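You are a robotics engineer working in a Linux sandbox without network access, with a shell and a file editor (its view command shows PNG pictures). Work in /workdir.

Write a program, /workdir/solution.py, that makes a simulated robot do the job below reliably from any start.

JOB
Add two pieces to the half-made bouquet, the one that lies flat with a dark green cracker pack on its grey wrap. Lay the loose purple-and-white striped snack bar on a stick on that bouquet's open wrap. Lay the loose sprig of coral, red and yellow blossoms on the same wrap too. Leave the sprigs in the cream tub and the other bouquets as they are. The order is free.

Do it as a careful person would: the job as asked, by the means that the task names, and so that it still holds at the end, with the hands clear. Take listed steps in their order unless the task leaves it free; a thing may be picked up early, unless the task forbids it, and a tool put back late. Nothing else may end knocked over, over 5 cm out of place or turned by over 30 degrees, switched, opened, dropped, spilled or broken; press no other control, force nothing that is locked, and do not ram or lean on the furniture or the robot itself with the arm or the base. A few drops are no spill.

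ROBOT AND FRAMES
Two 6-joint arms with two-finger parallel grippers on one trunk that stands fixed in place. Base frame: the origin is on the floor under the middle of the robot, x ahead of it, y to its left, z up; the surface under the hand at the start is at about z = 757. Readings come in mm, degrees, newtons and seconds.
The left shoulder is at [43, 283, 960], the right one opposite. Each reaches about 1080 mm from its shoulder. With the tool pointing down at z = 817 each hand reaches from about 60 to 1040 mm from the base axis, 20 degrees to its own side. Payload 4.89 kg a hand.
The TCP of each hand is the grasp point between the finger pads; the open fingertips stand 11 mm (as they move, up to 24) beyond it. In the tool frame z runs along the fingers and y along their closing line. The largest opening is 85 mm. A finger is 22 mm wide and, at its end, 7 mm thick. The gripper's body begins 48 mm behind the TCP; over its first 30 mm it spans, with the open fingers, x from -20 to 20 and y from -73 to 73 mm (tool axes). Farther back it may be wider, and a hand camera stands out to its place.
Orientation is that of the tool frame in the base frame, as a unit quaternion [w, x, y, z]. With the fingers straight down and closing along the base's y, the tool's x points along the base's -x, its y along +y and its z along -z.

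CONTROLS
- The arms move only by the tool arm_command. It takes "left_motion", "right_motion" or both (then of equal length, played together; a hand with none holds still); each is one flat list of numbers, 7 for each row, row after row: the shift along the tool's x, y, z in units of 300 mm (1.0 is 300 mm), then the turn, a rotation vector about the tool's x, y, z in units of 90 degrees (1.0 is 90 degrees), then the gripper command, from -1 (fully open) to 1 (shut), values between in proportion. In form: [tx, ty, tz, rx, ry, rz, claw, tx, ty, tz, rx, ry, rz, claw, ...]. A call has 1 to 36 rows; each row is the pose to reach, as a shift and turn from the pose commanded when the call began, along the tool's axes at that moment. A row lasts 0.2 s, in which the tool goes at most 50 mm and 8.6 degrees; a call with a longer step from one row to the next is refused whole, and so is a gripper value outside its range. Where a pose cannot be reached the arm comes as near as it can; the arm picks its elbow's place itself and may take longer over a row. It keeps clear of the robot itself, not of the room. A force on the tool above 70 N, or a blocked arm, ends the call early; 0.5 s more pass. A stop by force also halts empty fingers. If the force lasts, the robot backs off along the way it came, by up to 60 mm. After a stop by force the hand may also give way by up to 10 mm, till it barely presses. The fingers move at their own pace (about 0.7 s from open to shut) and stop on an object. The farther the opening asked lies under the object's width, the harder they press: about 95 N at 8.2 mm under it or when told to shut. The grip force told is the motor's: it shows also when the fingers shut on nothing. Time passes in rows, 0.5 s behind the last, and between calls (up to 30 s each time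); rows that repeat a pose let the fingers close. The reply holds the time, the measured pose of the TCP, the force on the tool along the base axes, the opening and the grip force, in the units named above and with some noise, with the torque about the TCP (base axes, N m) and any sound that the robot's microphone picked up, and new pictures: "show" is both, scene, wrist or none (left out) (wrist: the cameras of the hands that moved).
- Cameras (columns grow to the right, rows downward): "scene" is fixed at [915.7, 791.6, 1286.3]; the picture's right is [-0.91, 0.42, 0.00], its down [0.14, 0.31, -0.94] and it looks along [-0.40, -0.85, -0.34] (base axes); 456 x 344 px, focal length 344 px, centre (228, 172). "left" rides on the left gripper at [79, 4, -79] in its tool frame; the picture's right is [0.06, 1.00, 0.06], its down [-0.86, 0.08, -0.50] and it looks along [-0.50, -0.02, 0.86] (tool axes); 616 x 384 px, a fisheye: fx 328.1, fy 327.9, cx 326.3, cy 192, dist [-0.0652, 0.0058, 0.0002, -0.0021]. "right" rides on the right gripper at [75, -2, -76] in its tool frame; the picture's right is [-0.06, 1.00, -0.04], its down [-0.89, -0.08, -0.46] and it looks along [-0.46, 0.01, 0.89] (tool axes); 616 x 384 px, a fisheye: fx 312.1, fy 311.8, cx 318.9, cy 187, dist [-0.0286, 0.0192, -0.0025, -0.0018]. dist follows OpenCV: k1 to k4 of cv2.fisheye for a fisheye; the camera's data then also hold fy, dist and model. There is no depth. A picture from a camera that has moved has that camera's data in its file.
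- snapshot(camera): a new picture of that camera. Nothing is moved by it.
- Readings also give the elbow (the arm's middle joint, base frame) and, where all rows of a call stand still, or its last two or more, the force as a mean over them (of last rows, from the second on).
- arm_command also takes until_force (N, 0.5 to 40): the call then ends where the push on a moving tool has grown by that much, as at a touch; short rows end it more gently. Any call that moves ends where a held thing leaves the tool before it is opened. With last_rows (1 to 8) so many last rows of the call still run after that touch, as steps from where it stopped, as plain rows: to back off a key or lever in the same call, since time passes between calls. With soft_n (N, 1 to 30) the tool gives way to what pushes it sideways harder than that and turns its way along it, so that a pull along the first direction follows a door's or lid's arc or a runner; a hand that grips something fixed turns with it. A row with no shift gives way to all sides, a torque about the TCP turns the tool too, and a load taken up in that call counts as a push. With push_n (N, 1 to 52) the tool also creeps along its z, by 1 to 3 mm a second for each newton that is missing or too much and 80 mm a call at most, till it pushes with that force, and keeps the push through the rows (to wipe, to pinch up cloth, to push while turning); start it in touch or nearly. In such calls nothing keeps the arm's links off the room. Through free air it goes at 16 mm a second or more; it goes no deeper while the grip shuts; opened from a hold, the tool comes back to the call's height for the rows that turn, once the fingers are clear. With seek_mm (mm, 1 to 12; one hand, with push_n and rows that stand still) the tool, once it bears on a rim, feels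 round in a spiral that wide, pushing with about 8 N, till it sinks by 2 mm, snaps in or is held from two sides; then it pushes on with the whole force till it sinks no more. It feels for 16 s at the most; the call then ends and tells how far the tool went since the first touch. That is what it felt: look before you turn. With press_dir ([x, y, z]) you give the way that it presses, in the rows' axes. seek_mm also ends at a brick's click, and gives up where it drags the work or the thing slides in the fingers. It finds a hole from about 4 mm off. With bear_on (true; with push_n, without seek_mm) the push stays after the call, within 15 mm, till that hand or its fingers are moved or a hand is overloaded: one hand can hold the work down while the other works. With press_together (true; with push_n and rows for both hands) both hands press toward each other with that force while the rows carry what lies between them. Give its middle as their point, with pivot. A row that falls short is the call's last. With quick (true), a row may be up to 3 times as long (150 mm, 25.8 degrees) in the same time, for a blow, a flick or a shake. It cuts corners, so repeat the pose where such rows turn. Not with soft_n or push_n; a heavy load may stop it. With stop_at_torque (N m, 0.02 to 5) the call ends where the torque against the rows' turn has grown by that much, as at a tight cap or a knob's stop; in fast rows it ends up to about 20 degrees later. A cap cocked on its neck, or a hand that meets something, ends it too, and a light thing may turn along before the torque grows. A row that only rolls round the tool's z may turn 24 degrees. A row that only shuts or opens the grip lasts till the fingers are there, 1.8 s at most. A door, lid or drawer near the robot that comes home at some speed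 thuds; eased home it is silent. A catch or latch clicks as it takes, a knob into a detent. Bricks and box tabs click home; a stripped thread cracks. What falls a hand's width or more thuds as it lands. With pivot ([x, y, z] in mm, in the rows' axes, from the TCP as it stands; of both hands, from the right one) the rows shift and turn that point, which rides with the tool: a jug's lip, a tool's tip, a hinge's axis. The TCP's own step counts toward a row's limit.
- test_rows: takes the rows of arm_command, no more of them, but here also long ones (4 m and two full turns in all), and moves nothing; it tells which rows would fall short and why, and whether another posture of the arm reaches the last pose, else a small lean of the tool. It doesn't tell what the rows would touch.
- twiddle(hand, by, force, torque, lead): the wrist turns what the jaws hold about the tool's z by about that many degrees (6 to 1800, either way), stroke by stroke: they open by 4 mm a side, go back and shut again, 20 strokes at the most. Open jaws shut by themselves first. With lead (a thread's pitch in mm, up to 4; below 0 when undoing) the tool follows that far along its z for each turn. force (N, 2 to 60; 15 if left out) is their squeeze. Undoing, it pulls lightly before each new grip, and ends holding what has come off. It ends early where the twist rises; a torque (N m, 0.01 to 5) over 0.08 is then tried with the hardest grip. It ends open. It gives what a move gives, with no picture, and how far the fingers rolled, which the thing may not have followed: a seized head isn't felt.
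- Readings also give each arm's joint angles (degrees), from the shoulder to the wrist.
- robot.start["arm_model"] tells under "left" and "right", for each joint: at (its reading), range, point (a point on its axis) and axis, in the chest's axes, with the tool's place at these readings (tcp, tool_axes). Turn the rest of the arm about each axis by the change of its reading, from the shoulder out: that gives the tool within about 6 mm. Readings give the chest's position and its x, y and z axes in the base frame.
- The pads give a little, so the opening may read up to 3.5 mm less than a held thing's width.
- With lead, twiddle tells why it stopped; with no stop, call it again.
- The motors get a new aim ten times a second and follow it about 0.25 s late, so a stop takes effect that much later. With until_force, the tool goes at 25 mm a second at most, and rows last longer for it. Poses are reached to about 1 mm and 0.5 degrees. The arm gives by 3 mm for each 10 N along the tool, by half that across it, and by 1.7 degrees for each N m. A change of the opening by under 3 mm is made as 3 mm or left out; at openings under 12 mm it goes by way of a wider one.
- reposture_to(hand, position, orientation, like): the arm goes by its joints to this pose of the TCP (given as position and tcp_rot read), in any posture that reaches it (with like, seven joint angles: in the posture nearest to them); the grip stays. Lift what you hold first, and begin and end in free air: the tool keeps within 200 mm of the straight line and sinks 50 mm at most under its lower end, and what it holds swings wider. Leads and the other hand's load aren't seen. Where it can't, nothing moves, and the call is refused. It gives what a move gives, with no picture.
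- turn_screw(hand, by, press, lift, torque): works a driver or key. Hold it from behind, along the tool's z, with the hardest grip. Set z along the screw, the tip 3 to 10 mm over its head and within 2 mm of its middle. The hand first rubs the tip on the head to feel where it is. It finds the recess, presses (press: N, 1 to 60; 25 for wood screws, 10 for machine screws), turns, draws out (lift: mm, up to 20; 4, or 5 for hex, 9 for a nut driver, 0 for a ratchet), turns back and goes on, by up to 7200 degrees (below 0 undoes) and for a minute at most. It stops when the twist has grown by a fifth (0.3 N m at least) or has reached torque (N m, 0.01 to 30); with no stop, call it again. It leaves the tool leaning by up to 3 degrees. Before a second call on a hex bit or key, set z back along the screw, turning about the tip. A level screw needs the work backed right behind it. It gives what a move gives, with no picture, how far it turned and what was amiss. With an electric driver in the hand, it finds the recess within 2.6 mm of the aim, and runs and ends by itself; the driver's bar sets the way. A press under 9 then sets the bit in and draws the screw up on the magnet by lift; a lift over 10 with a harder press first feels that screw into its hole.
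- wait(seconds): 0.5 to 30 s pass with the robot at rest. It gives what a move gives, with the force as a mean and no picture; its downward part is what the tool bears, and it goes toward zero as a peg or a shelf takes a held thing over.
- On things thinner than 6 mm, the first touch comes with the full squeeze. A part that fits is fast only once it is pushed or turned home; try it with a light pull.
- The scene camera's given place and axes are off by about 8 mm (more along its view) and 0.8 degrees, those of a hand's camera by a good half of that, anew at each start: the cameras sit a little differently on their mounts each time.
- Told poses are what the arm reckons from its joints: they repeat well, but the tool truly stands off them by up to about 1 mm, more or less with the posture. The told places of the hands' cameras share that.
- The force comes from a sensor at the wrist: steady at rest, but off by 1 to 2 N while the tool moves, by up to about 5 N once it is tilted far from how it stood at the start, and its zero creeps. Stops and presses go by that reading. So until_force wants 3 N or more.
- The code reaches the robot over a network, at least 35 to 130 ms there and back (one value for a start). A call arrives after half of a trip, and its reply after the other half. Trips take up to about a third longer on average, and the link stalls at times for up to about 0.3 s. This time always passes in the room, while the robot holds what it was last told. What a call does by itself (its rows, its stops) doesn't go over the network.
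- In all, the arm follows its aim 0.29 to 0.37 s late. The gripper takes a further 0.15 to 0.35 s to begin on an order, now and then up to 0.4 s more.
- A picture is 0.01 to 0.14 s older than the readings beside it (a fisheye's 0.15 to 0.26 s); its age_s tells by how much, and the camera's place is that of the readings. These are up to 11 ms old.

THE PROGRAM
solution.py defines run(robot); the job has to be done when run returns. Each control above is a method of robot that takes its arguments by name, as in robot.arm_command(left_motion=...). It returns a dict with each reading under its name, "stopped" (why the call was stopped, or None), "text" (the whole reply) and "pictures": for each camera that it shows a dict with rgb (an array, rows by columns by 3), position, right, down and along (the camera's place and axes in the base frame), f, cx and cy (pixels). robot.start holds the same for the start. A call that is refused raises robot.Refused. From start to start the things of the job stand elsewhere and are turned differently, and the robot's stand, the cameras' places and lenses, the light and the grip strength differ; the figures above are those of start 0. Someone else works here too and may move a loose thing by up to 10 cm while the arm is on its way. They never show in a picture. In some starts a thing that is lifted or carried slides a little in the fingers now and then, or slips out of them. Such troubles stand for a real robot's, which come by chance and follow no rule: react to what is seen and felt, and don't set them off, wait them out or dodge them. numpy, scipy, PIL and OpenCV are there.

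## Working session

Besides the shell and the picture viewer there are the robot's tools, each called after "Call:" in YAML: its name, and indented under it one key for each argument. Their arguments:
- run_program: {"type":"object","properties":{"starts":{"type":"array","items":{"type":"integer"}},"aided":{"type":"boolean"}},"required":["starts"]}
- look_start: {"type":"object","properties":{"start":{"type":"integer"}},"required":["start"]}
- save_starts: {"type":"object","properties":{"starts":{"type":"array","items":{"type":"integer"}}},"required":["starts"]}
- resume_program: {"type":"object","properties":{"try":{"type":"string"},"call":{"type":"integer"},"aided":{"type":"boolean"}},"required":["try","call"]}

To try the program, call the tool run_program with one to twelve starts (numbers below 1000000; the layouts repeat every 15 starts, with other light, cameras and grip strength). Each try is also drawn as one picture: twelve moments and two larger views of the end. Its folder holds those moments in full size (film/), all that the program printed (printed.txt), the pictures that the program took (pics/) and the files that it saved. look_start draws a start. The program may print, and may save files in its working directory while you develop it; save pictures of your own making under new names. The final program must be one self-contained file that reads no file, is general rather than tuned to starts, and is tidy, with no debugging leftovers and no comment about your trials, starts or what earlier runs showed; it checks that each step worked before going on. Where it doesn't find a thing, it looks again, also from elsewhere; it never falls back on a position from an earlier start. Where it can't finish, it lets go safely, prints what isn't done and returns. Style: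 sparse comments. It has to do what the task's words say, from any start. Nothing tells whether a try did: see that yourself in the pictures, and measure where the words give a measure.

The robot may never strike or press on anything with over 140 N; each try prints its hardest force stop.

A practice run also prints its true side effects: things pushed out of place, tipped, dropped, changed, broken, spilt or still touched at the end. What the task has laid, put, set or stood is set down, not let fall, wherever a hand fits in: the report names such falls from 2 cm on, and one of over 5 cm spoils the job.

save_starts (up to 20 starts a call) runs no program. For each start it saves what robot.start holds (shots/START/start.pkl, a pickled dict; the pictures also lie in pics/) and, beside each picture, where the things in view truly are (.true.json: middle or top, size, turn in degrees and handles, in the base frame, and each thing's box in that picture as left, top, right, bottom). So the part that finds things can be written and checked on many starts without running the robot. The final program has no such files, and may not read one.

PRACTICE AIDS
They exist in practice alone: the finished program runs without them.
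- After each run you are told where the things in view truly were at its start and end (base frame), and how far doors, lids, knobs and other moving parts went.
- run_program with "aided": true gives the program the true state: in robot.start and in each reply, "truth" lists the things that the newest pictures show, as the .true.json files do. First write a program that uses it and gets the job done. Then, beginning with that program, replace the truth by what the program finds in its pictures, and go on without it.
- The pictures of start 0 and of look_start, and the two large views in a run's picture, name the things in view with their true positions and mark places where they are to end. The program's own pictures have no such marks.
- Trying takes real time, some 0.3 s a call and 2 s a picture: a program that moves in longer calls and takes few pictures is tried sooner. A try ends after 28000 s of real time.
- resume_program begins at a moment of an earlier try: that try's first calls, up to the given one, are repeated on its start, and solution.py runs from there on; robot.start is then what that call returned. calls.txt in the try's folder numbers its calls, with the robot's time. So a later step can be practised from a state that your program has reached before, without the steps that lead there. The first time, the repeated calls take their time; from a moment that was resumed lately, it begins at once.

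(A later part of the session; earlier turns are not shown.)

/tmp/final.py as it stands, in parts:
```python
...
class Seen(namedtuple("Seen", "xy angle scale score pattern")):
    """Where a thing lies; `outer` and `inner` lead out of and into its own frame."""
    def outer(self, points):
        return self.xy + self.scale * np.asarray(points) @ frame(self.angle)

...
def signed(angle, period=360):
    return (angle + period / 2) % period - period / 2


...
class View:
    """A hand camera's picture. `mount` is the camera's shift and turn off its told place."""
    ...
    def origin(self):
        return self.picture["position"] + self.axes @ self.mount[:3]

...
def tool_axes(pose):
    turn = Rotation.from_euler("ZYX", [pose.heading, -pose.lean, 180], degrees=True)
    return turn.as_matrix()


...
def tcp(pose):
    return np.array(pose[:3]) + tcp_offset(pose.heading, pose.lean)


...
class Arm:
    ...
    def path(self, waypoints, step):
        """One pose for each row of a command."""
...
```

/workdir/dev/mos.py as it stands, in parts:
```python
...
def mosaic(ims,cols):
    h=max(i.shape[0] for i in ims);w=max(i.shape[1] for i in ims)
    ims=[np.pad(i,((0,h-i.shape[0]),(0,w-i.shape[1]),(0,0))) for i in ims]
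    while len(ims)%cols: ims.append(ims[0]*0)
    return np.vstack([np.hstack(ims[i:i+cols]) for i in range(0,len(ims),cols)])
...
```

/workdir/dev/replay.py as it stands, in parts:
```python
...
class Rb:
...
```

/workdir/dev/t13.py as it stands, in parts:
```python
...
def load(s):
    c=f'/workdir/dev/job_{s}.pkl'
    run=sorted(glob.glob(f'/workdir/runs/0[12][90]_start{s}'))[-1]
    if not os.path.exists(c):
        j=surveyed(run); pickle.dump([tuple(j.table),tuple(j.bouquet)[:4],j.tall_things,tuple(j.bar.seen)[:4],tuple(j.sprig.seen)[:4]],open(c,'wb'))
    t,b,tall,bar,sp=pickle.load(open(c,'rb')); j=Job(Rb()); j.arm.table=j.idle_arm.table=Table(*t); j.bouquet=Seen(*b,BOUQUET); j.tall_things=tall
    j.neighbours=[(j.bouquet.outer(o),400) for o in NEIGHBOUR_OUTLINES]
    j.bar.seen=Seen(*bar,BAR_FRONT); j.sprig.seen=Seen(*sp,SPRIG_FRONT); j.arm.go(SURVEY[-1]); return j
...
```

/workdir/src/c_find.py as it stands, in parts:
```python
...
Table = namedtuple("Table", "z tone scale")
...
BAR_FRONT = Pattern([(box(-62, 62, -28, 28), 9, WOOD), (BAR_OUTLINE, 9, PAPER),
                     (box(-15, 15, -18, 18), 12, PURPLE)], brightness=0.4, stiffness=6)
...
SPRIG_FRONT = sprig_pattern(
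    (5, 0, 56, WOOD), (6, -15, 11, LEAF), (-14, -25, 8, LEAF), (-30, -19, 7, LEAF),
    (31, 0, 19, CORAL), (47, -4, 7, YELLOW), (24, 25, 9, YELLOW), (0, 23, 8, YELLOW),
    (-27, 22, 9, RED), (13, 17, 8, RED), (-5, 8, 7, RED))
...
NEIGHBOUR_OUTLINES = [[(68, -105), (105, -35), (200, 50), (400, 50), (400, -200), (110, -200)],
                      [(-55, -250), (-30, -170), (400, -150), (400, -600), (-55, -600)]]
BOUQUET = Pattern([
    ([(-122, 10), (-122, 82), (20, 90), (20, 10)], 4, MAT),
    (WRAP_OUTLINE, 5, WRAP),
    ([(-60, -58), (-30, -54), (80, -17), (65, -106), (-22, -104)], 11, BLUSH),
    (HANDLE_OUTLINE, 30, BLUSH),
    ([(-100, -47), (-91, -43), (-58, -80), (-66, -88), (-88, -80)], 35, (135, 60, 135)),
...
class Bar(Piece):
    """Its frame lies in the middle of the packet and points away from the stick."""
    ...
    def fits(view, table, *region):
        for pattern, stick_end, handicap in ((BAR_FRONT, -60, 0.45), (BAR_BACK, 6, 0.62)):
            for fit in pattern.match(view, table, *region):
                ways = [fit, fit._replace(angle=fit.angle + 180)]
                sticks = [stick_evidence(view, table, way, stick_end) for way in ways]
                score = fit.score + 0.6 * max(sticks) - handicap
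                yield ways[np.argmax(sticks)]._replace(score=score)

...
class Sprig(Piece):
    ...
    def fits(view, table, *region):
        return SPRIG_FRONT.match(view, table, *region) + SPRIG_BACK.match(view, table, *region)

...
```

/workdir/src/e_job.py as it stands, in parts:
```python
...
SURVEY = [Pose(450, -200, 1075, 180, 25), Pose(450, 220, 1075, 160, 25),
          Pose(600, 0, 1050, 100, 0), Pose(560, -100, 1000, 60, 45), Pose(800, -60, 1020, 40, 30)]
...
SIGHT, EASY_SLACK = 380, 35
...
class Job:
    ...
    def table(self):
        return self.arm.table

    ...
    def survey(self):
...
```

View /workdir/runs/043_start200012/film.png

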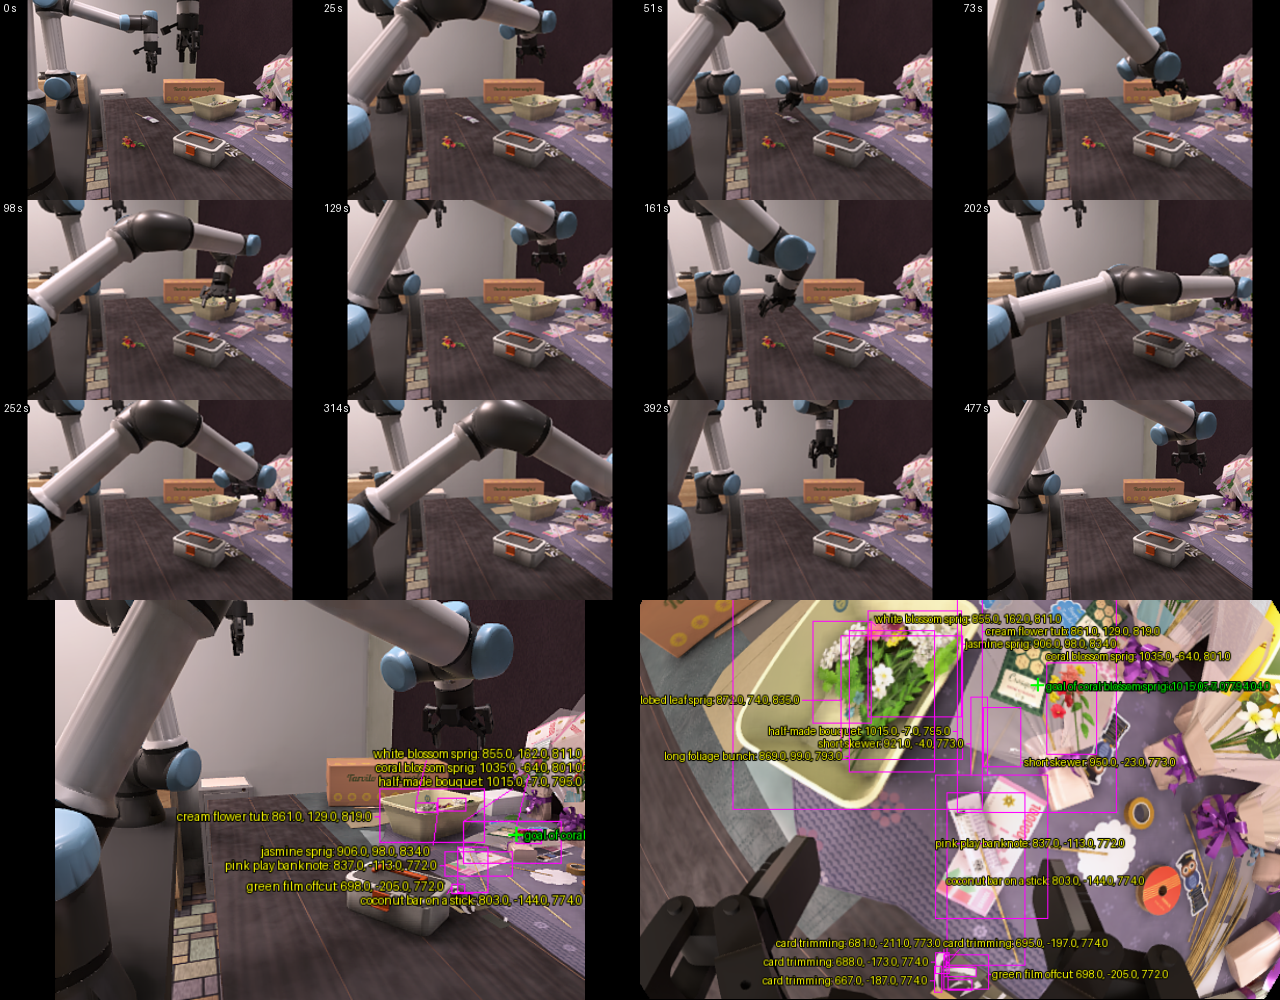

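```bash
cd /workdir && ls runs/043_start200012 runs/043_start200012/pics | grep -v json | tr '\n' ' '; echo; head -c 1500 runs/043_start200012/calls.txt; echo; ls dev; cat dev/mos.py; cat dev/state.py; cat dev/replay.py
```

```text
runs/043_start200012: calls.txt film film.png pics printed.txt solution.py  runs/043_start200012/pics: 000_left.png 000_right.png 000_scene.png 007_right.png 011_right.png 016_right.png 020_right.png 025_right.png 030_right.png 035_right.png 051_right.png 061_right.png 066_right.png 076_right.png 082_right.png 087_right.png 097_right.png 106_right.png 111_right.png 115_right.png 120_right.png 124_right.png 129_right.png 134_right.png 138_right.png 148_right.png 162_right.png 180_right.png 182_right.png 187_right.png 191_right.png 195_right.png 200_right.png 204_right.png 209_right.png 212_right.png 216_right.png 220_right.png 225_right.png 229_right.png 233_right.png 238_right.png 241_right.png 245_right.png 249_right.png 254_right.png 258_right.png 262_right.png 267_right.png 270_right.png 274_right.png 278_right.png 282_right.png 287_right.png 291_right.png 295_right.png 298_right.png 303_right.png 307_right.png 311_right.png 315_right.png 320_right.png 324_right.png 327_right.png 331_right.png 335_right.png 340_right.png 344_right.png 348_right.png 352_right.png 356_right.png 360_right.png 364_right.png 368_right.png 372_right.png 376_right.png 381_right.png 384_right.png 388_right.png 392_right.png 396_right.png 401_right.png 405_right.png 409_right.png 
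1 0.0 s test_rows
2 2.9 s arm_command
3 3.0 s test_rows
4 4.5 s arm_command
5 5.5 s wait
6 5.6 s snapshot
7 5.7 s test_rows
8 8.5 s arm_command
9 9.6 s wait
10 9.6 s snapshot
11 9.7 s test_rows
12 12.2 s arm_command
13 13.2 s wait
14 13.3 s snapshot
15 13.3 s test_rows
16 15.6 s arm_command
17 16.8 s wait
18 16.8 s snapshot
19 17.1 s test_rows
20 19.0 s arm_command
21 20.0 s wait
22 20.1 s snapshot
23 23.0 s test_rows
24 24.6 s arm_command
25 25.7 s wait
26 25.7 s snapshot
27 33.2 s test_rows
28 35.7 s arm_command
29 36.7 s wait
30 36.8 s snapshot
31 37.3 s test_rows
32 39.4 s arm_command
33 40.3 s arm_command
34 45.0 s arm_command
35 47.8 s arm_command
36 49.5 s arm_command
37 51.4 s arm_command
38 52.7 s arm_command
39 56.6 s arm_command
40 57.5 s arm_command
41 58.5 s wait
42 58.6 s snapshot
43 61.4 s arm_command
44 62.5 s arm_command
45 63.0 s test_rows
46 67.7 s arm_command
47 69.4 s arm_command
48 71.1 s arm_command
49 72.2 s wait
50 72.2 s snapshot
51 72.9 s test_rows
52 74.0 s arm_command
53 75.0 s wait
54 75.0 s snapshot
55 75.6 s test_rows
56 77.5 s arm_command
57 78.4 s arm_command
58 82.8 s arm_command
59 86.8 s arm_command
60 87.7 s arm_command
61 88.7 s wait
62 88.8 s snapshot
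63 90.4 s arm_command
64 90.5 s test_rows
65 91.4 s arm_command
66 92.5 s wait
67 92.5 s snapshot
68 93.1 s test_rows
69 98.4 s arm_command
70 99.5 s wait
71 99.5 s snapshot
72 100.0 s test_rows
73 101.7 s arm_command
74 102.6 s arm_command
75 107.1 s arm_command
76 110.9 s arm_command
77 
R19.pkl
aid1.py
base0.py
bq_mean.npy
cal_011_start0.npy
cal_011_start1.npy
cal_011_start2.npy
cal_011_start3.npy
cal_011_start4.npy
cal_011_start9.npy
cal_018_start0.npy
cal_018_start13.npy
cal_018_start14.npy
cal_018_start2.npy
cal_018_start5.npy
cal_018_start8.npy
cam.py
cand_030_start1021.pkl
cand_030_start1037.pkl
cand_030_start1053.pkl
cand_030_start8.pkl
cand_031_start2000.pkl
cand_031_start2001.pkl
cand_031_start2003.pkl
cand_031_start2004.pkl
cand_031_start2005.pkl
cand_031_start2006.pkl
cand_031_start2007.pkl
cand_031_start2008.pkl
cand_031_start2009.pkl
cloud.npy
data.py
ends.py
ex1.py
ex10.py
ex11.py
ex12.py
ex13.py
ex2.py
ex3.py
ex4.py
ex5.py
ex6.py
ex7.py
ex8.py
ex9.py
exhead.py
exhead2.py
hook.py
job_0.pkl
job_1.pkl
job_10.pkl
job_11.pkl
job_12.pkl
job_13.pkl
job_14.pkl
job_2.pkl
job_3.pkl
job_4.pkl
job_5.pkl
job_6.pkl
job_7.pkl
job_8.pkl
job_9.pkl
kin.py
mos.py
out.pkl
replay.py
sprig_pts.npy
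st2002.py
st2003.py
st8.py
state.py
sub.py
t1.py
t10.py
t11.py
t12.py
t13.py
t14.py
t15.py
t16.py
t17.py
t18.py
t19.py
t2.py
t20.py
t21.py
t22.py
t23.py
t24.py
t3.py
t4.py
t5.py
t6.py
t7.py
t8.py
t9.py
x1.py
x2.py
xh.py
import sys,cv2,numpy as np,pickle
def mosaic(ims,cols):
    h=max(i.shape[0] for i in ims);w=max(i.shape[1] for i in ims)
    ims=[np.pad(i,((0,h-i.shape[0]),(0,w-i.shape[1]),(0,0))) for i in ims]
    while len(ims)%cols: ims.append(ims[0]*0)
    return np.vstack([np.hstack(ims[i:i+cols]) for i in range(0,len(ims),cols)])
if __name__=='__main__':
    ims=[]
    for f in sys.argv[2:]:
        im=cv2.imread(f) if f.endswith('png') else pickle.load(open(f,'rb'))['pic']['rgb'][...,::-1].copy()
        cv2.putText(im,f[-34:],(4,14),0,0.45,(0,255,255),1); ims.append(im)
    cv2.imwrite('t.png',mosaic(ims,int(sys.argv[1])))
# prints a snippet that rebuilds the Job state of a run: python3 dev/state.py RUN
exec(open('/workdir/dev/replay.py').read())
j=surveyed('/workdir/runs/'+sys.argv[1]); r=lambda a:np.round(a,3).tolist()
print(f'''

def restored(robot):
    j = Job(robot); j.arm.mount[:] = {r(j.arm.mount)}
    j.arm.table = Table({j.table.z:.2f}, np.float32({r(j.table.tone)}), {j.table.scale:.3f})
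    j.bouquet = Seen(np.array({r(j.bouquet.xy)}), {j.bouquet.angle:.2f}, {j.bouquet.scale:.3f}, 1, BOUQUET)
    j.tall_things = [(np.array(o), h) for o, h in {[(r(o),float(h)) for o,h in j.tall_things]}]
    j.neighbours = [(j.bouquet.outer(o), 400) for o in NEIGHBOUR_OUTLINES]
    return j
''')
import os; os.environ['OMP_NUM_THREADS']='1'
import glob,pickle,sys,time
for f in sorted(glob.glob('/workdir/src/*.py')): exec(open(f).read())
class Rb:
    Refused=KeyError
    def __init__(s): s.start=pickle.load(open('/workdir/shots/2/start.pkl','rb')); s.s=dict(s.start,stopped=None)
    def arm_command(s,until_force=None,**k):
        (n,m),=k.items();h=n[:-7];m=np.reshape(m,(-1,7));R=Rotation.from_quat(np.roll(s.s[h+'_tcp_rot'],-1))
        d=np.diff(np.vstack([np.zeros(7),m]),axis=0);rr=Rotation.from_rotvec(np.vstack([np.zeros(3),m[:,3:6]*90]),degrees=True)
        assert np.linalg.norm(d[:,:3],axis=1).max()*300<50 and np.degrees((rr[:-1].inv()*rr[1:]).magnitude()).max()<8.6 and len(m)<=36
        s.s=dict(s.s,stopped=None);P=s.s[h+'_position']+R.apply(m[:,:3]*300);s.s[h+'_position']=P[-1];s.s[h+'_tcp_rot']=np.roll((R*rr[-1]).as_quat(),1)
        g=(1-m[-1,6])*42.5;s.s[h+'_finger_gap']=g+11*(g<35);s.s[h+'_finger_force']=50*(g<35)
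        return s.s
    def wait(s,seconds): return s.s
    def test_rows(s,**k): return {'text':'every row is in reach'}
def surveyed(run):
    D=[pickle.load(open(f,'rb')) for f in sorted(glob.glob(run+'/v*.pkl'))]; it=iter(D)
    Arm.look=lambda s:(lambda d:View(d['pic'],d['position'],d['axes'],d['gap'],s.mount,d['z0']))(next(it))
    j=Job(Rb()); j.survey(); j.D=D; return j
```

```bash
cd /workdir && P=runs/043_start200012/pics; python3 dev/mos.py 3 $P/051_right.png $P/061_right.png $P/066_right.png $P/076_right.png $P/082_right.png $P/087_right.png $P/097_right.png $P/106_right.png $P/111_right.png
```

```text
(no output)
```

View /workdir/t.png

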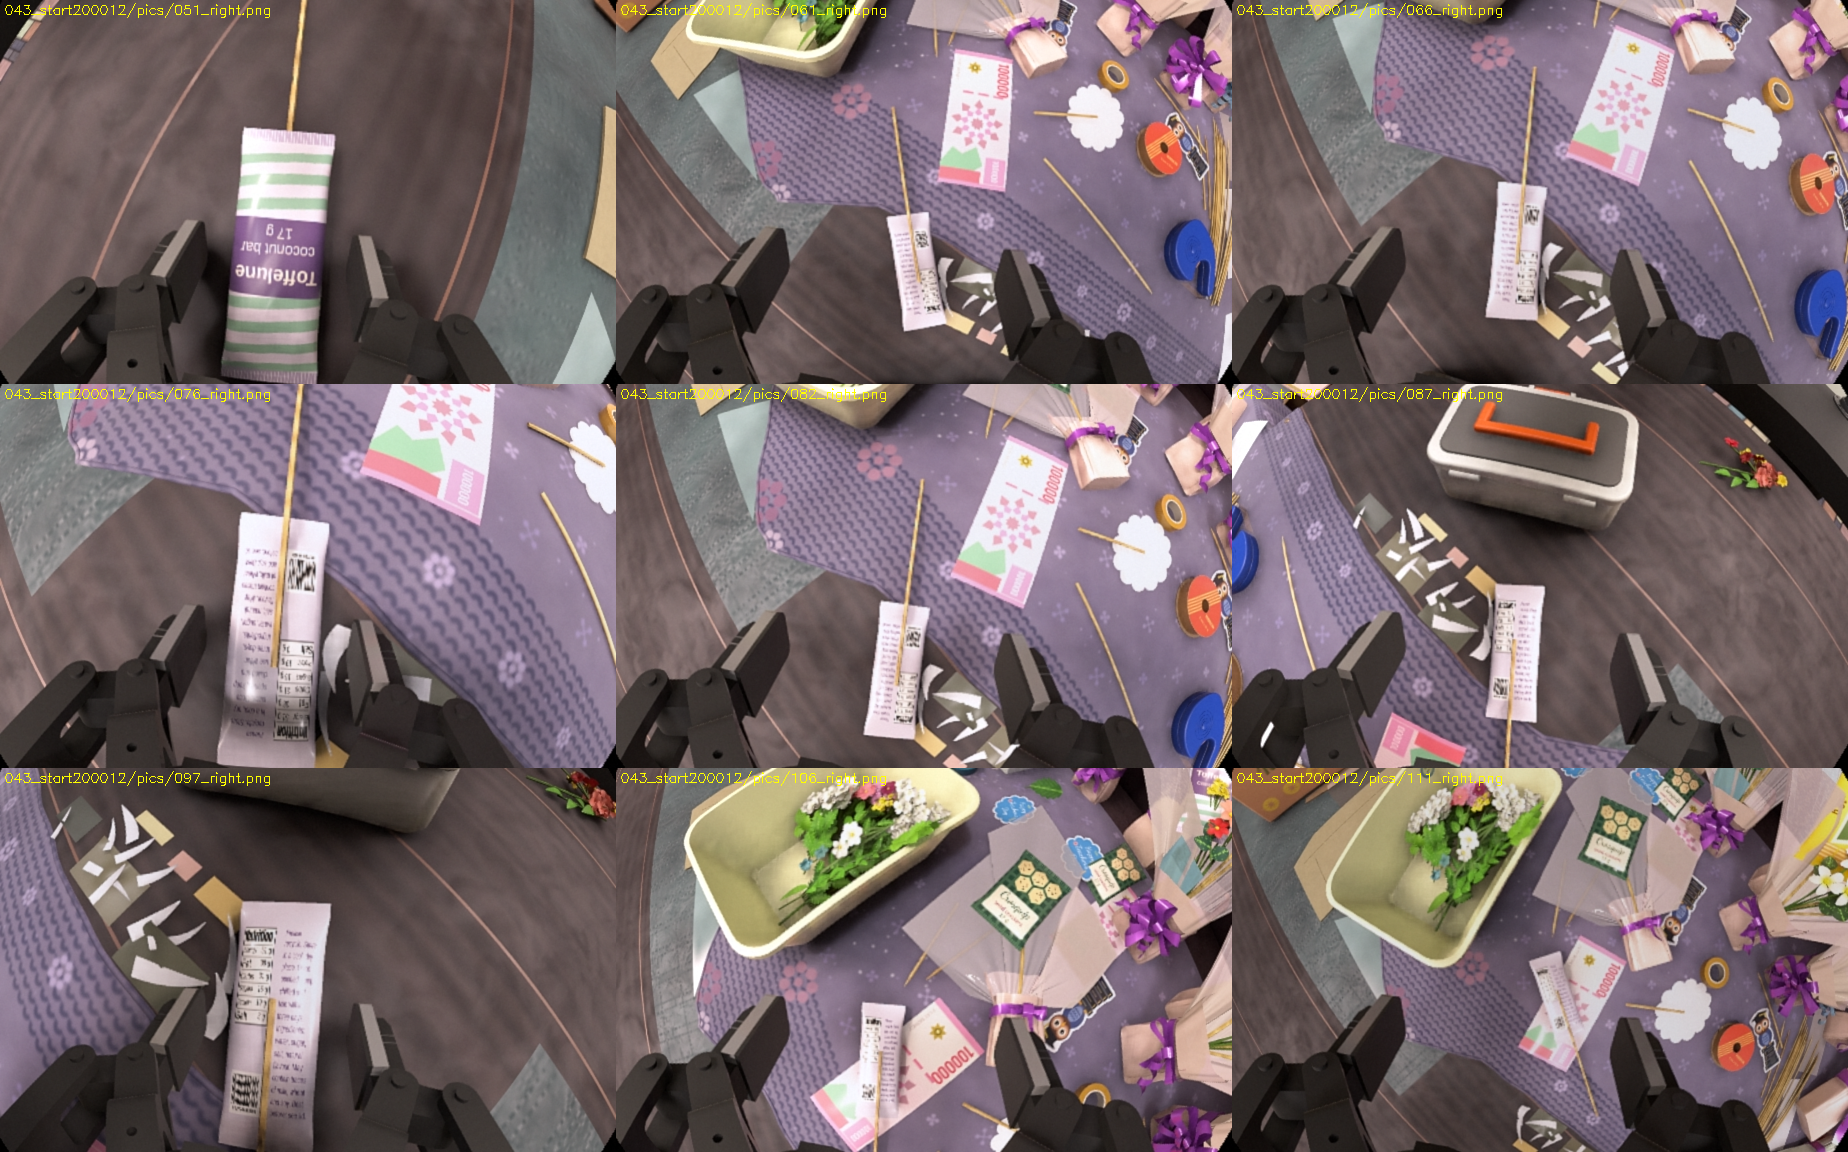

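```bash
cd /workdir && P=runs/043_start200018/pics; ls $P | grep -v json | tr '\n' ' '; cat > dev/mos2.py <<'E'
# small mosaic: python3 dev/mos2.py RUNDIR first last cols scale
import sys,glob,cv2,numpy as np
sys.path.insert(0,'/workdir/dev'); from mos import mosaic
fs=[f for f in sorted(glob.glob(f'/workdir/runs/{sys.argv[1]}/pics/*.png')) if int(sys.argv[2])<=int(f.split('/')[-1].split('_')[0])<=int(sys.argv[3])]
s=float(sys.argv[5]);ims=[]
for f in fs:
    im=cv2.resize(cv2.imread(f),None,fx=s,fy=s,interpolation=cv2.INTER_AREA); cv2.putText(im,f.split('/')[-1][:-4],(4,14),0,0.45,(0,255,255),1); ims.append(im)
cv2.imwrite('/workdir/t.png',mosaic(ims,int(sys.argv[4])))
E
python3 dev/mos2.py 043_start200018 30 235 5 0.55
```

```text
000_left.png 000_right.png 000_scene.png 007_right.png 012_right.png 016_right.png 021_right.png 025_right.png 030_right.png 038_left.png 043_left.png 047_left.png 052_left.png 056_left.png 061_left.png 077_left.png 080_left.png 090_left.png 105_left.png 122_left.png 129_right.png 144_right.png 153_right.png 157_right.png 171_right.png 183_right.png 192_right.png 206_right.png 224_right.png 226_right.png 230_right.png 234_right.png 239_right.png 243_right.png 247_right.png 252_right.png 265_right.png 275_right.png 289_right.png 299_right.png 312_right.png 323_right.png 336_right.png 346_right.png 359_right.png 369_right.png 382_right.png 393_right.png 397_right.png 410_right.png 420_right.png 433_right.png 
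```

View /workdir/t.png

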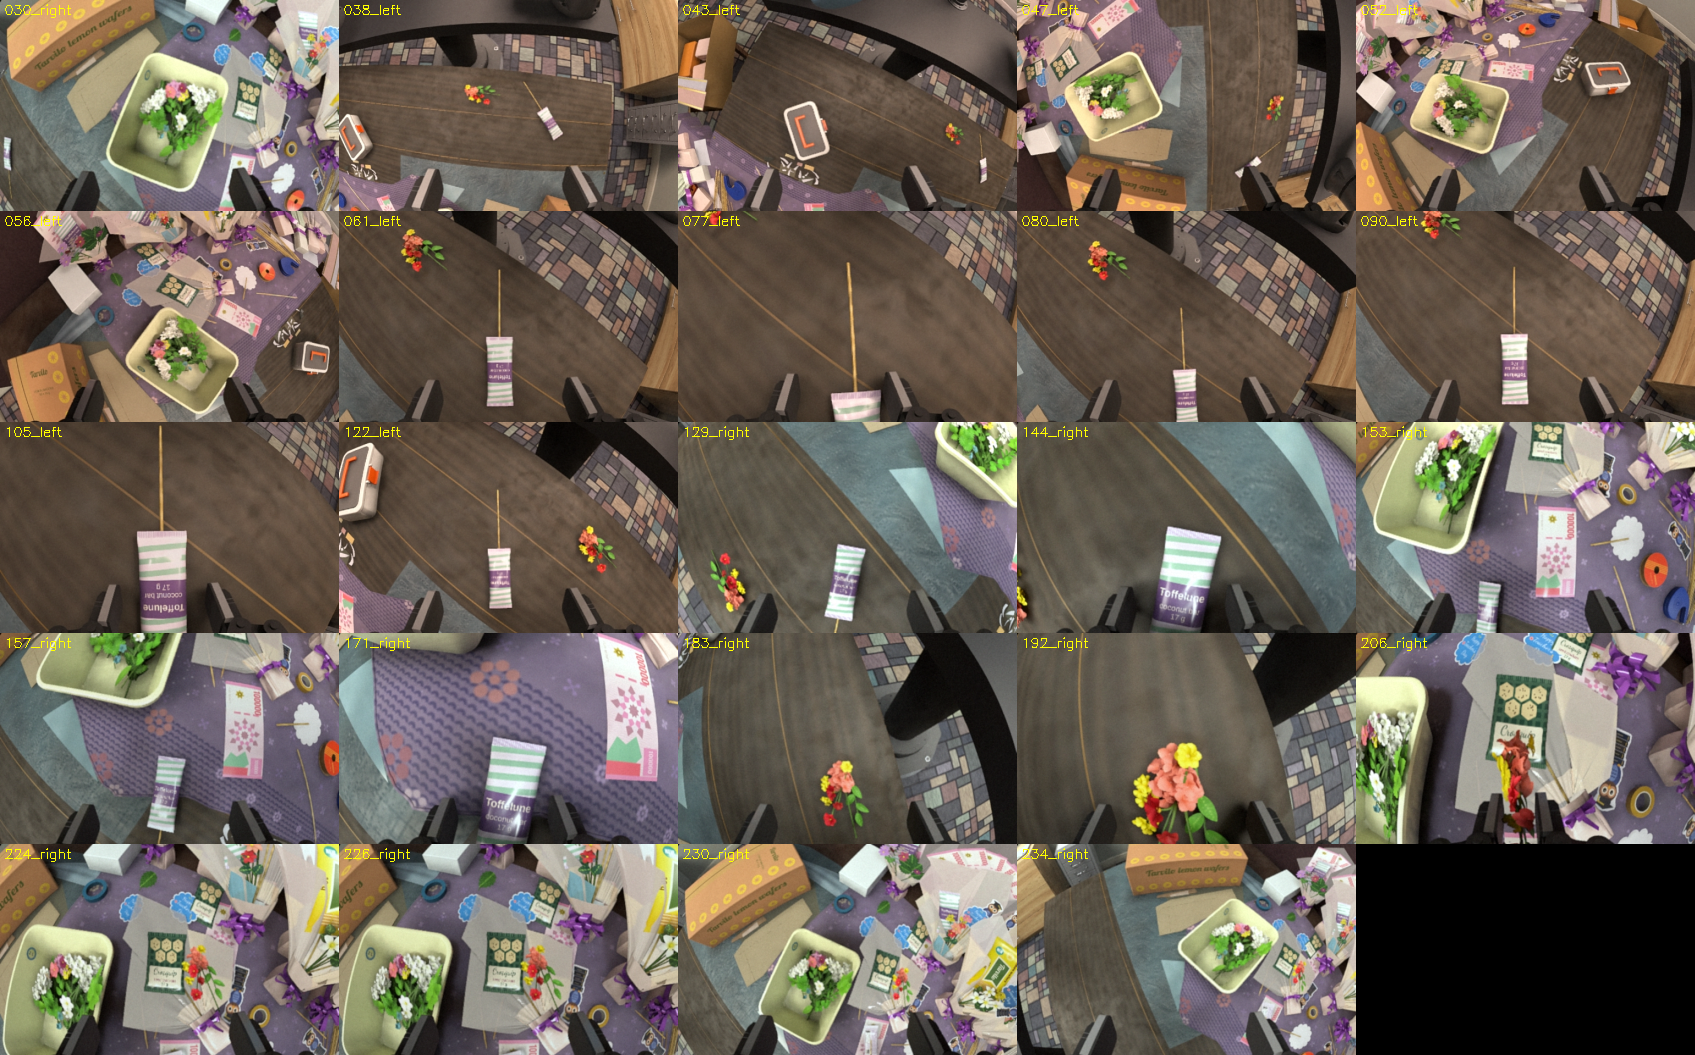

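```bash
cd /workdir && python3 dev/mos2.py 043_start200018 239 440 4 0.7; sed -n 125,175p runs/043_start200018/calls.txt | tr '\n' ';'
```

```text
125 182.7 s arm_command;126 183.8 s arm_command;127 184.9 s wait;128 185.0 s snapshot;129 185.7 s test_rows;130 186.8 s arm_command;131 187.8 s wait;132 187.9 s snapshot;133 188.5 s test_rows;134 190.8 s arm_command;135 191.7 s arm_command;136 196.5 s arm_command;137 199.5 s arm_command;138 201.2 s arm_command;139 203.1 s arm_command;140 204.2 s arm_command;141 208.1 s arm_command;142 209.0 s arm_command;143 210.1 s wait;144 210.2 s snapshot;145 212.3 s arm_command;146 213.4 s arm_command;147 213.9 s test_rows;148 215.0 s arm_command;149 216.5 s arm_command;150 218.4 s arm_command;151 219.5 s arm_command;152 219.7 s test_rows;153 226.2 s arm_command;154 227.3 s wait;155 227.4 s snapshot;156 228.0 s test_rows;157 229.3 s arm_command;158 230.2 s arm_command;159 234.3 s arm_command;160 238.8 s arm_command;161 239.7 s arm_command;162 240.8 s wait;163 240.9 s snapshot;164 247.2 s arm_command;165 253.3 s arm_command;166 255.2 s arm_command;167 256.9 s arm_command;168 258.6 s arm_command;169 260.3 s arm_command;170 262.6 s arm_command;171 263.8 s arm_command;172 264.3 s test_rows;173 271.8 s arm_command;174 272.9 s wait;175 273.0 s snapshot;
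```

View /workdir/t.png

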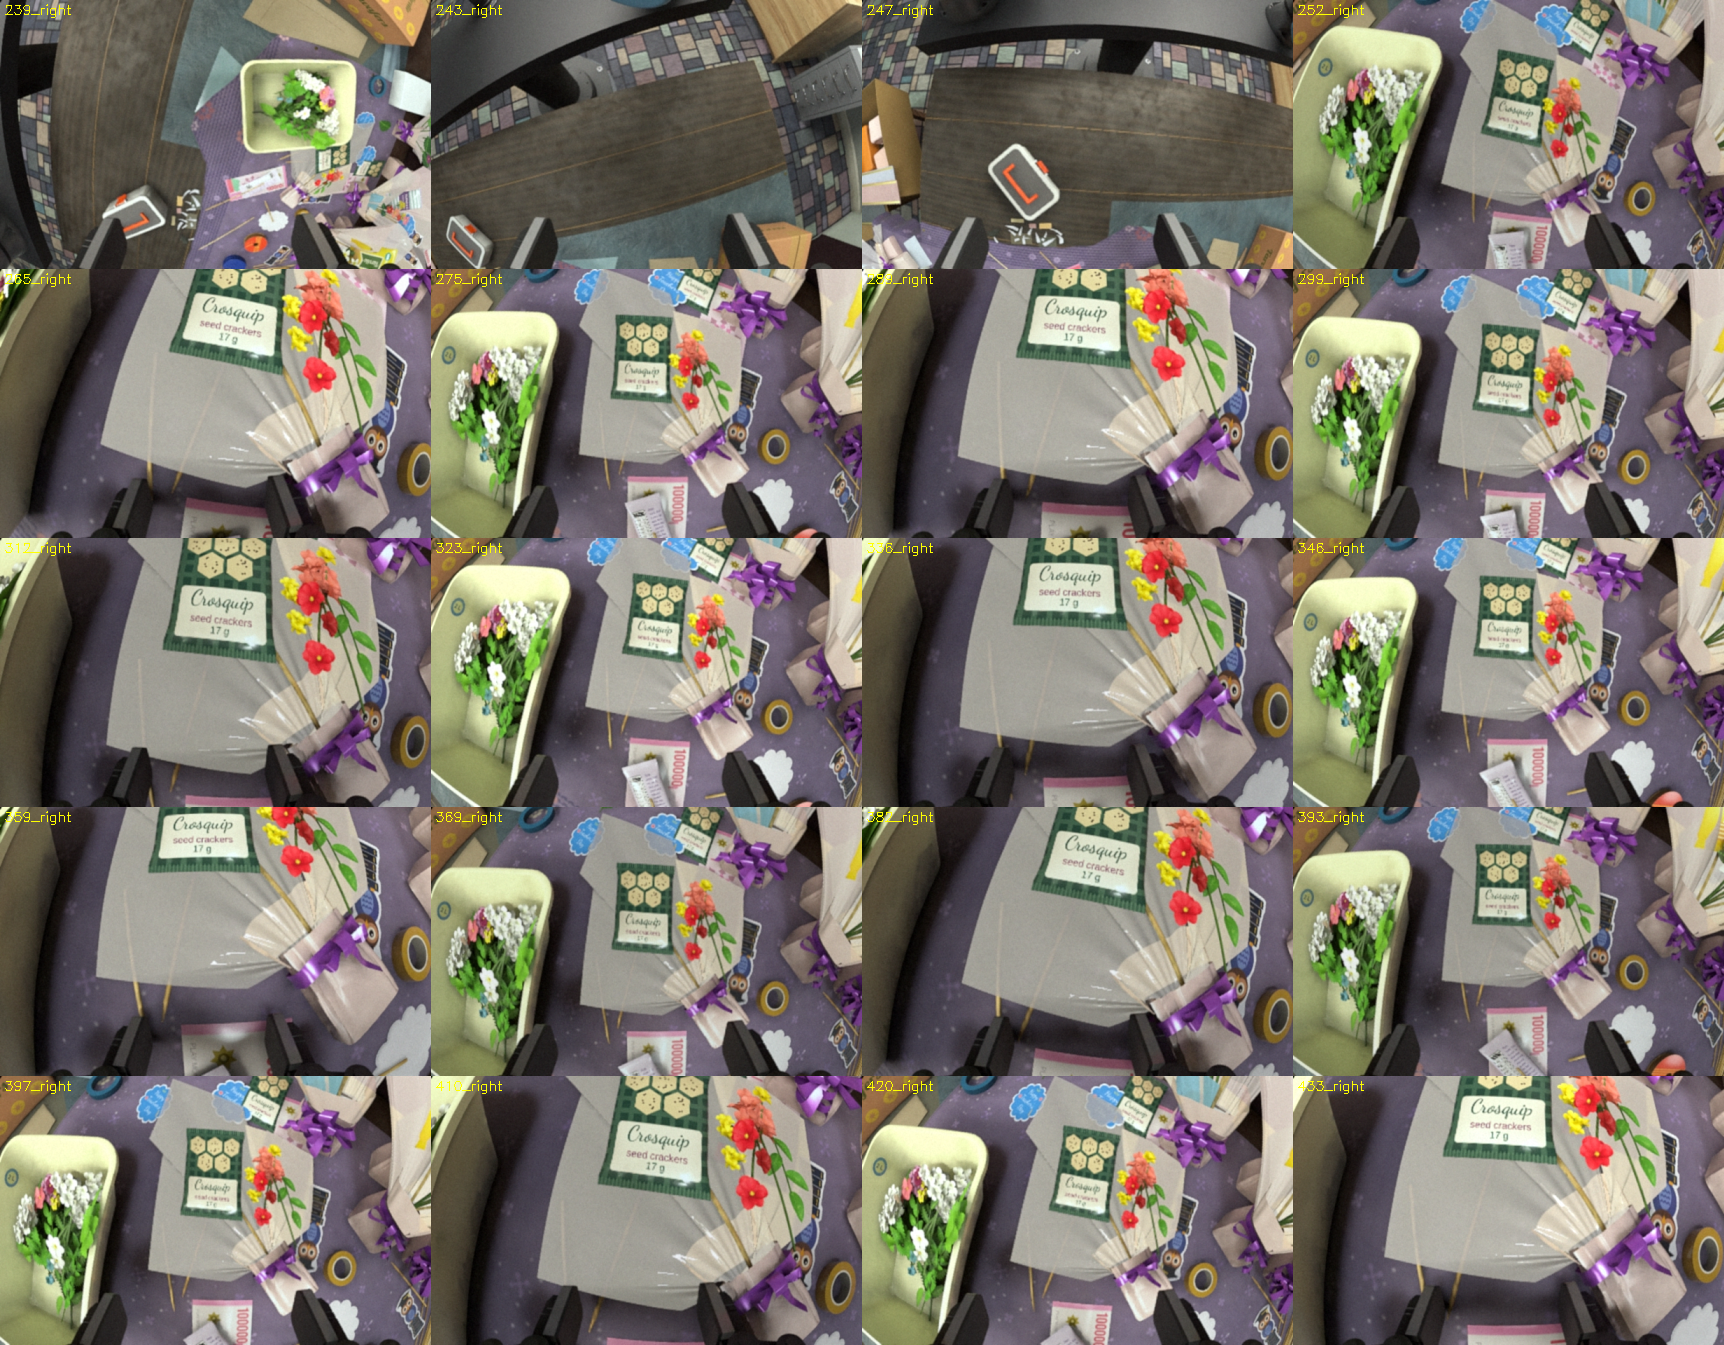

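```bash
cd /workdir && cat runs/043_start200018/pics/252_right.json; echo; cat runs/043_start200018/pics/000_right.json; echo; ls runs/043_start200018/pics | head -8; cat dev/t13.py; cat dev/sub.py; nproc; ls runs/*/v*.pkl | wc -l; ls -d runs/* | wc -l
```

```text
{"position": [827.6, -133.3, 911.2], "right": [0.5249, -0.851, 0.0165], "down": [-0.8388, -0.5205, -0.1598], "along": [0.1446, 0.0701, -0.987], "f": 354.1, "cx": 310.2, "cy": 200.3, "fy": 353.8, "dist": [-0.0546, 0.0003, -0.0006, -0.0019], "model": "fisheye", "age_s": 0.202}
{"position": [556.4, -216.4, 1002.9], "right": [0.0168, 0.9996, 0.0228], "down": [0.9343, -0.0239, 0.3556], "along": [0.356, 0.0154, -0.9343], "f": 354.1, "cx": 310.2, "cy": 200.3, "fy": 353.8, "dist": [-0.0546, 0.0003, -0.0006, -0.0019], "model": "fisheye", "age_s": 0.201}
000_left.json
000_left.png
000_right.json
000_right.png
000_scene.json
000_scene.png
007_right.json
007_right.png
exec(open('/workdir/dev/replay.py').read())
import copy
def load(s):
    c=f'/workdir/dev/job_{s}.pkl'
    run=sorted(glob.glob(f'/workdir/runs/0[12][90]_start{s}'))[-1]
    if not os.path.exists(c):
        j=surveyed(run); pickle.dump([tuple(j.table),tuple(j.bouquet)[:4],j.tall_things,tuple(j.bar.seen)[:4],tuple(j.sprig.seen)[:4]],open(c,'wb'))
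    t,b,tall,bar,sp=pickle.load(open(c,'rb')); j=Job(Rb()); j.arm.table=j.idle_arm.table=Table(*t); j.bouquet=Seen(*b,BOUQUET); j.tall_things=tall
    j.neighbours=[(j.bouquet.outer(o),400) for o in NEIGHBOUR_OUTLINES]
    j.bar.seen=Seen(*bar,BAR_FRONT); j.sprig.seen=Seen(*sp,SPRIG_FRONT); j.arm.go(SURVEY[-1]); return j
go=Arm.go; last=[]
def pg(s,*w,**k):
    last[:]=s.path(w,45); return go(s,*w,**k)
Arm.go=pg
def plan(j,p):
    t=time.time(); g,r=j.choose_grasp(p); t1=time.time()-t
    if not g: return 'none'
    j.arm.go(g.pose._replace(z=g.pose.z+25));j.arm.jaws(g.gaps[-1]*j.table.scale-7);seen=p.seen;p.seen=None
    end=j.over_bouquet(LANE_END,0,g.pose.lean); t=time.time()
    j.carry(p,g,[r for e in LANE_ENTRIES for r in j.routes(j.over_bouquet(e,0,g.pose.lean),end)]); t2=time.time()-t
    P=j.sweep(p,g,last); H=P[:,-len(p.outline):]
    cl=[int(-depth_in(o,H[...,:2]).max()) for o,h in j.tall_things]
    rk,sp=j.laying_pose(p,g.head_first,g.at,g.pose.lean); Q=j.sweep(p,g,[sp]); nb=min(-depth_in(o,Q[...,:2]).max() for o,h in j.neighbours)
    return '%s l%d rk%d rows%d zmax%d clr%s nb%d %.1f/%.1fs'%('nat' if g.head_first else 'rev',g.pose.lean,rk,len(last),max(q.z for q in last)-j.table.z,cl,nb,t1,t2)
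if __name__=='__main__':
    for s in map(int,sys.argv[1:]):
        j=load(s); print(s,plan(j,j.bar),'|',plan(j,j.sprig),flush=True)
def sub(p, *pairs):
    s=open(p).read()
    for a,b in pairs:
        assert s.count(a)==1,(p,a,s.count(a))
        s=s.replace(a,b)
    open(p,'w').write(s)
def between(p,a,b,new):
    s=open(p).read(); i=s.index(a); j=s.index(b,i) if b else len(s)
    open(p,'w').write(s[:i]+new+s[j:])
2
1631
134
```

```bash
cd /workdir && for r in 041_start4000 041_start4004 041_start4009 041_start4011 041_start4014 042_start5003 042_start5004 042_start5006; do echo "== $r"; grep -o "^[a-z<]*\|bar(\|rig(\|grip[^N]*N\|bring[^N]*N\|=>.*" runs/$r/printed.txt | uniq | tr '\n' ' ' | cut -c1-900; echo; done
```

```text
== 041_start4000
bar( rig( bar( grip 40mm 28N bring[t65 [ 900 -171  826   30   29] : the held thing left the tool] 33mm 0N => - bar( grip[t93 [ 887 -177  769   39   30] ] 60mm 0N => [-66  16] bar bar( grip 40mm 28N bring 40mm 28N bar( => [34 21] rig( grip 31mm 25N bring 31mm 26N bar( rig( => [  7 -51] 

== 041_start4004
bar( rig( bar( grip 35mm 45N bring[t69 [ 691 -186  744   25   30] : the held thing left the tool] 32mm 0N => - bar( grip 37mm 53N bring[t96 [ 733 -174  742   26   29]  the held thing left the tool;] 32mm 0N => - bar( grip 36mm 51N bring 35mm 47N bar( => [31 17] rig( grip 22mm 52N bring 21mm 42N bar( rig( => [  7 -43] 

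== 041_start4009
bar( rig( bar( grip[t58 [308 244 673 182  30] ] 61mm 0N => - bar( grip 36mm 27N bring[t98 [710 -60 743  33  30] : the held thing left the tool] 23mm 0N => - bar( grip 35mm 27N bring 36mm 27N bar( => [30 16] rig( grip 23mm 22N bring 20mm 15N bar( rig( => [ -5 -46] 

== 041_start4011
bar( rig( bar( grip 41mm 46N bring 41mm 47N bar( => [32 16] rig( grip 32mm 47N bring[t127 [553 -31 806 151  29]  the held thing left the tool;] 28mm 2N => - rig( grip 18mm 43N bring 18mm 29N bar( rig( => [ 41 -30] 

== 041_start4014
bar( rig( bar( grip 40mm 37N bring 40mm 38N bar( => [-28  23] rig( grip[t128 [409 -66 795 170  41]  the held thing left the tool;] 27mm 0N => [-631  174] rig( grip 31mm 27N bring 23mm 12N bar( rig( => [-33 -40] 

== 042_start5003
bar( rig( aim bar( grip 35mm 31N bar( => [-457  285] bar( grip 35mm 29N bring[t153 [ 449 -101  704  207   30]  the held thing left the tool;] 24mm 0N => - bar( grip 38mm 31N bring[t194 [ 560 -123  740   27   29]  the held thing left the tool;] 28mm 0N => - bar( grip 35mm 31N bring 35mm 31N bar( => [30 14] rig( grip 27mm 23N bring 27mm 17N bar( rig( => [ -6 -48] 

== 042_start5004
bar( rig( bar( grip[t64 [535  81 794 111  47]  the held thing left the tool;] 32mm 0N => [-458  230] bar( grip[t90 [540  67 766 111  42] ] 60mm 0N => [-478  277] bar( grip 40mm 21N bring[t126 [451  37 809  57  48] : the held thing left the tool] 33mm 0N => - bar( grip 40mm 22N bring[t165 [981  23 841  36  48] : the held thing left the tool] 33mm 0N => - rig( grip 26mm 28N bring 26mm 25N rig( => [-27 -34] bar( grip[t268 [967  19 788  49  48] ] 26mm 0N => [-97   3] bar( grip[t302 [965  26 787  47  48]  the held thing left the tool;] 27mm 0N => [-97   5] bar( grip 40mm 21N bring[t340 [983  26 850  38  48]  the held thing left the tool;] 33mm 0N => -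 bar( grip 43mm 22N bring 41mm 20N bar( rig( => [-31   7] 

== 042_start5006
bar( rig( bar( grip[t57 [411 200 688 104  29] ] 60mm 0N => - bar( grip 36mm 23N bring[t93 [803 -79 762  32  29] : the held thing left the tool] 26mm 0N => - bar( grip 36mm 23N bring 36mm 24N bar( => [30 18] rig( grip 24mm 16N bring[t217 [ 728 -112  759   32   29] : the held thing left the tool] 15mm 20N => - rig( grip 24mm 23N bring 24mm 24N bar( rig( => [ -3 -39] 
```

```bash
cd /workdir && cat > dev/pics.py <<'E'
exec(open('/workdir/dev/replay.py').read())
import json
from PIL import Image
def pictures(run,side='right'):
    D=[]
    for f in sorted(glob.glob(f'/workdir/runs/{run}/pics/*_{side}.png'))[1:]:
        p={k:(np.array(v) if isinstance(v,list) else v) for k,v in json.load(open(f[:-3]+'json')).items()}
        p['rgb']=np.array(Image.open(f).convert('RGB')); C=np.array([p['right'],p['down'],p['along']]).T
        if not D:
            first=SURVEY[0] if side=='right' else SURVEY[0]._replace(y=200,heading=-180)
            A=tool_axes(first); rel=C.T@A; off=A.T@(p['position']-tcp(first))
        A=C@rel; D.append(dict(pic=p,position=p['position']-A@off,axes=A,gap=85,z0=730,n=int(f.split('/')[-1].split('_')[0])))
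    return D
def from_pics(run):
    D=pictures(run); c=f'/workdir/dev/sv_{run}.pkl'; j=Job(Rb())
    if not os.path.exists(c):
        it=iter(D)
        Arm.look=lambda s:(lambda d:View(d['pic'],d['position'],d['axes'],d['gap'],s.mount,s.table.z if s.table else 730))(next(it))
        j.survey(); pickle.dump((j.arm.mount,tuple(j.table),tuple(j.bouquet)[:4],j.tall_things),open(c,'wb'))
    m,t,b,j.tall_things=pickle.load(open(c,'rb')); j.arm.mount[:]=m; j.arm.table=Table(*t); j.bouquet=Seen(*b,BOUQUET)
    j.neighbours=[(j.bouquet.outer(o),400) for o in NEIGHBOUR_OUTLINES]
    j.D={d['n']:d for d in D}
    j.view=lambda n,gap=85:(lambda d:View(d['pic'],d['position'],d['axes'],gap,j.arm.mount,j.table.z))(j.D[n])
    return j
def fmt(r): return '(%d %d a%d k%.2f s%.2f)' % (*r.xy, signed(r.angle), r.scale, r.score) + ('F' if r.pattern in (BAR_FRONT, SPRIG_FRONT) else 'B')
E
cat > dev/u1.py <<'E'
exec(open('/workdir/dev/pics.py').read())
for run,ns in (('043_start200012',[61,66,82,87,106,111,115,120]),('043_start200018',[153,157,226,230,234,239,252,275,299])):
    j=from_pics(run); print(run,j.table,fmt(j.bouquet))
    for n in ns:
        v=j.view(n); print(n,*[fmt(f) for f in sorted(Bar.fits(v,j.table,v.origin[:2],SIGHT,j.may_be_loose),key=lambda f:-f.score)[:4]])
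E
python3 dev/u1.py
```

```text
043_start200012 Table(z=771.5844093116054, tone=array([4.70676   , 0.15630803, 0.01390505], dtype=float32), scale=np.float64(1.0138079559986295)) (1026 -14 a17 k1.01 s0.83)B
61 (672 -148 a-136 k1.01 s0.89)B (672 -148 a-136 k1.01 s0.89)B (672 -148 a-136 k1.01 s0.89)B (672 -148 a-136 k1.01 s0.82)F
66 (673 -148 a-137 k1.01 s0.89)B (673 -148 a-137 k1.01 s0.89)B (673 -148 a-137 k1.00 s0.74)F (914 -66 a-160 k1.04 s0.47)F
82 (672 -148 a-137 k1.00 s0.90)B (673 -147 a-137 k1.00 s0.90)B (673 -147 a-137 k1.00 s0.80)F (962 -174 a-110 k1.04 s0.49)F
87 (672 -147 a-136 k1.00 s0.78)B (672 -147 a-137 k1.00 s0.78)B (673 -146 a-136 k1.00 s0.78)B (673 -146 a-136 k0.99 s0.55)F
106 (754 -109 a-1 k1.03 s0.49)F (804 -110 a47 k1.01 s0.42)B (870 -80 a145 k1.01 s0.35)B (687 42 a137 k1.03 s0.34)F
111 (947 -174 a-89 k1.02 s0.35)F (915 -112 a-34 k1.03 s0.30)F (808 -114 a-126 k1.01 s0.29)B (915 -234 a-14 k1.02 s0.29)B
115 (750 -122 a-163 k1.02 s0.37)F (762 -142 a46 k1.02 s0.34)F (871 -86 a134 k1.01 s0.31)B (921 -116 a164 k1.02 s0.25)F
120 (854 -28 a75 k1.01 s0.44)F (912 -68 a28 k1.04 s0.40)F (846 -93 a86 k1.00 s0.35)B (871 -85 a139 k1.01 s0.28)B
043_start200018 Table(z=665.0586146193897, tone=array([4.4851675 , 0.05891702, 0.13317363], dtype=float32), scale=np.float64(0.8810268151803731)) (901 -117 a14 k0.88 s0.79)B
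153 (607 -133 a17 k0.86 s0.65)F (610 -131 a18 k0.86 s0.47)B (916 -23 a-81 k0.86 s0.39)F (840 -81 a23 k0.87 s0.30)B
157 (607 -133 a18 k0.86 s0.80)F (607 -133 a19 k0.87 s0.48)B (798 -148 a-152 k0.90 s0.40)F (869 -205 a-134 k0.89 s0.37)F
226 (802 -147 a37 k0.87 s0.48)F (802 -193 a128 k0.85 s0.41)F (801 -189 a-54 k0.89 s0.39)B (838 -80 a24 k0.87 s0.33)B
230 (802 -144 a32 k0.88 s0.64)F (802 -189 a126 k0.88 s0.46)F (755 -171 a22 k0.89 s0.41)B (612 -34 a-25 k0.86 s0.39)F
234 (799 -147 a32 k0.88 s0.52)F (831 -252 a71 k0.89 s0.46)F (864 -202 a17 k0.89 s0.37)F (777 -185 a74 k0.87 s0.35)B
239 (217 182 a-57 k0.87 s0.38)B (217 182 a-54 k0.86 s0.38)B (704 101 a139 k0.87 s0.31)F (642 14 a168 k0.89 s0.27)F
252 (801 -146 a33 k0.88 s0.49)F (794 -194 a136 k0.91 s0.40)F (838 -79 a24 k0.87 s0.26)B (790 -188 a138 k0.89 s0.26)B
275 (803 -148 a27 k0.87 s0.51)F (833 -267 a91 k0.85 s0.42)F (841 -83 a26 k0.87 s0.33)B (826 -122 a109 k0.88 s0.22)B
299 (804 -147 a26 k0.87 s0.52)F (743 -148 a-37 k0.87 s0.38)F (843 -82 a26 k0.87 s0.33)B (827 -121 a108 k0.88 s0.27)B
```

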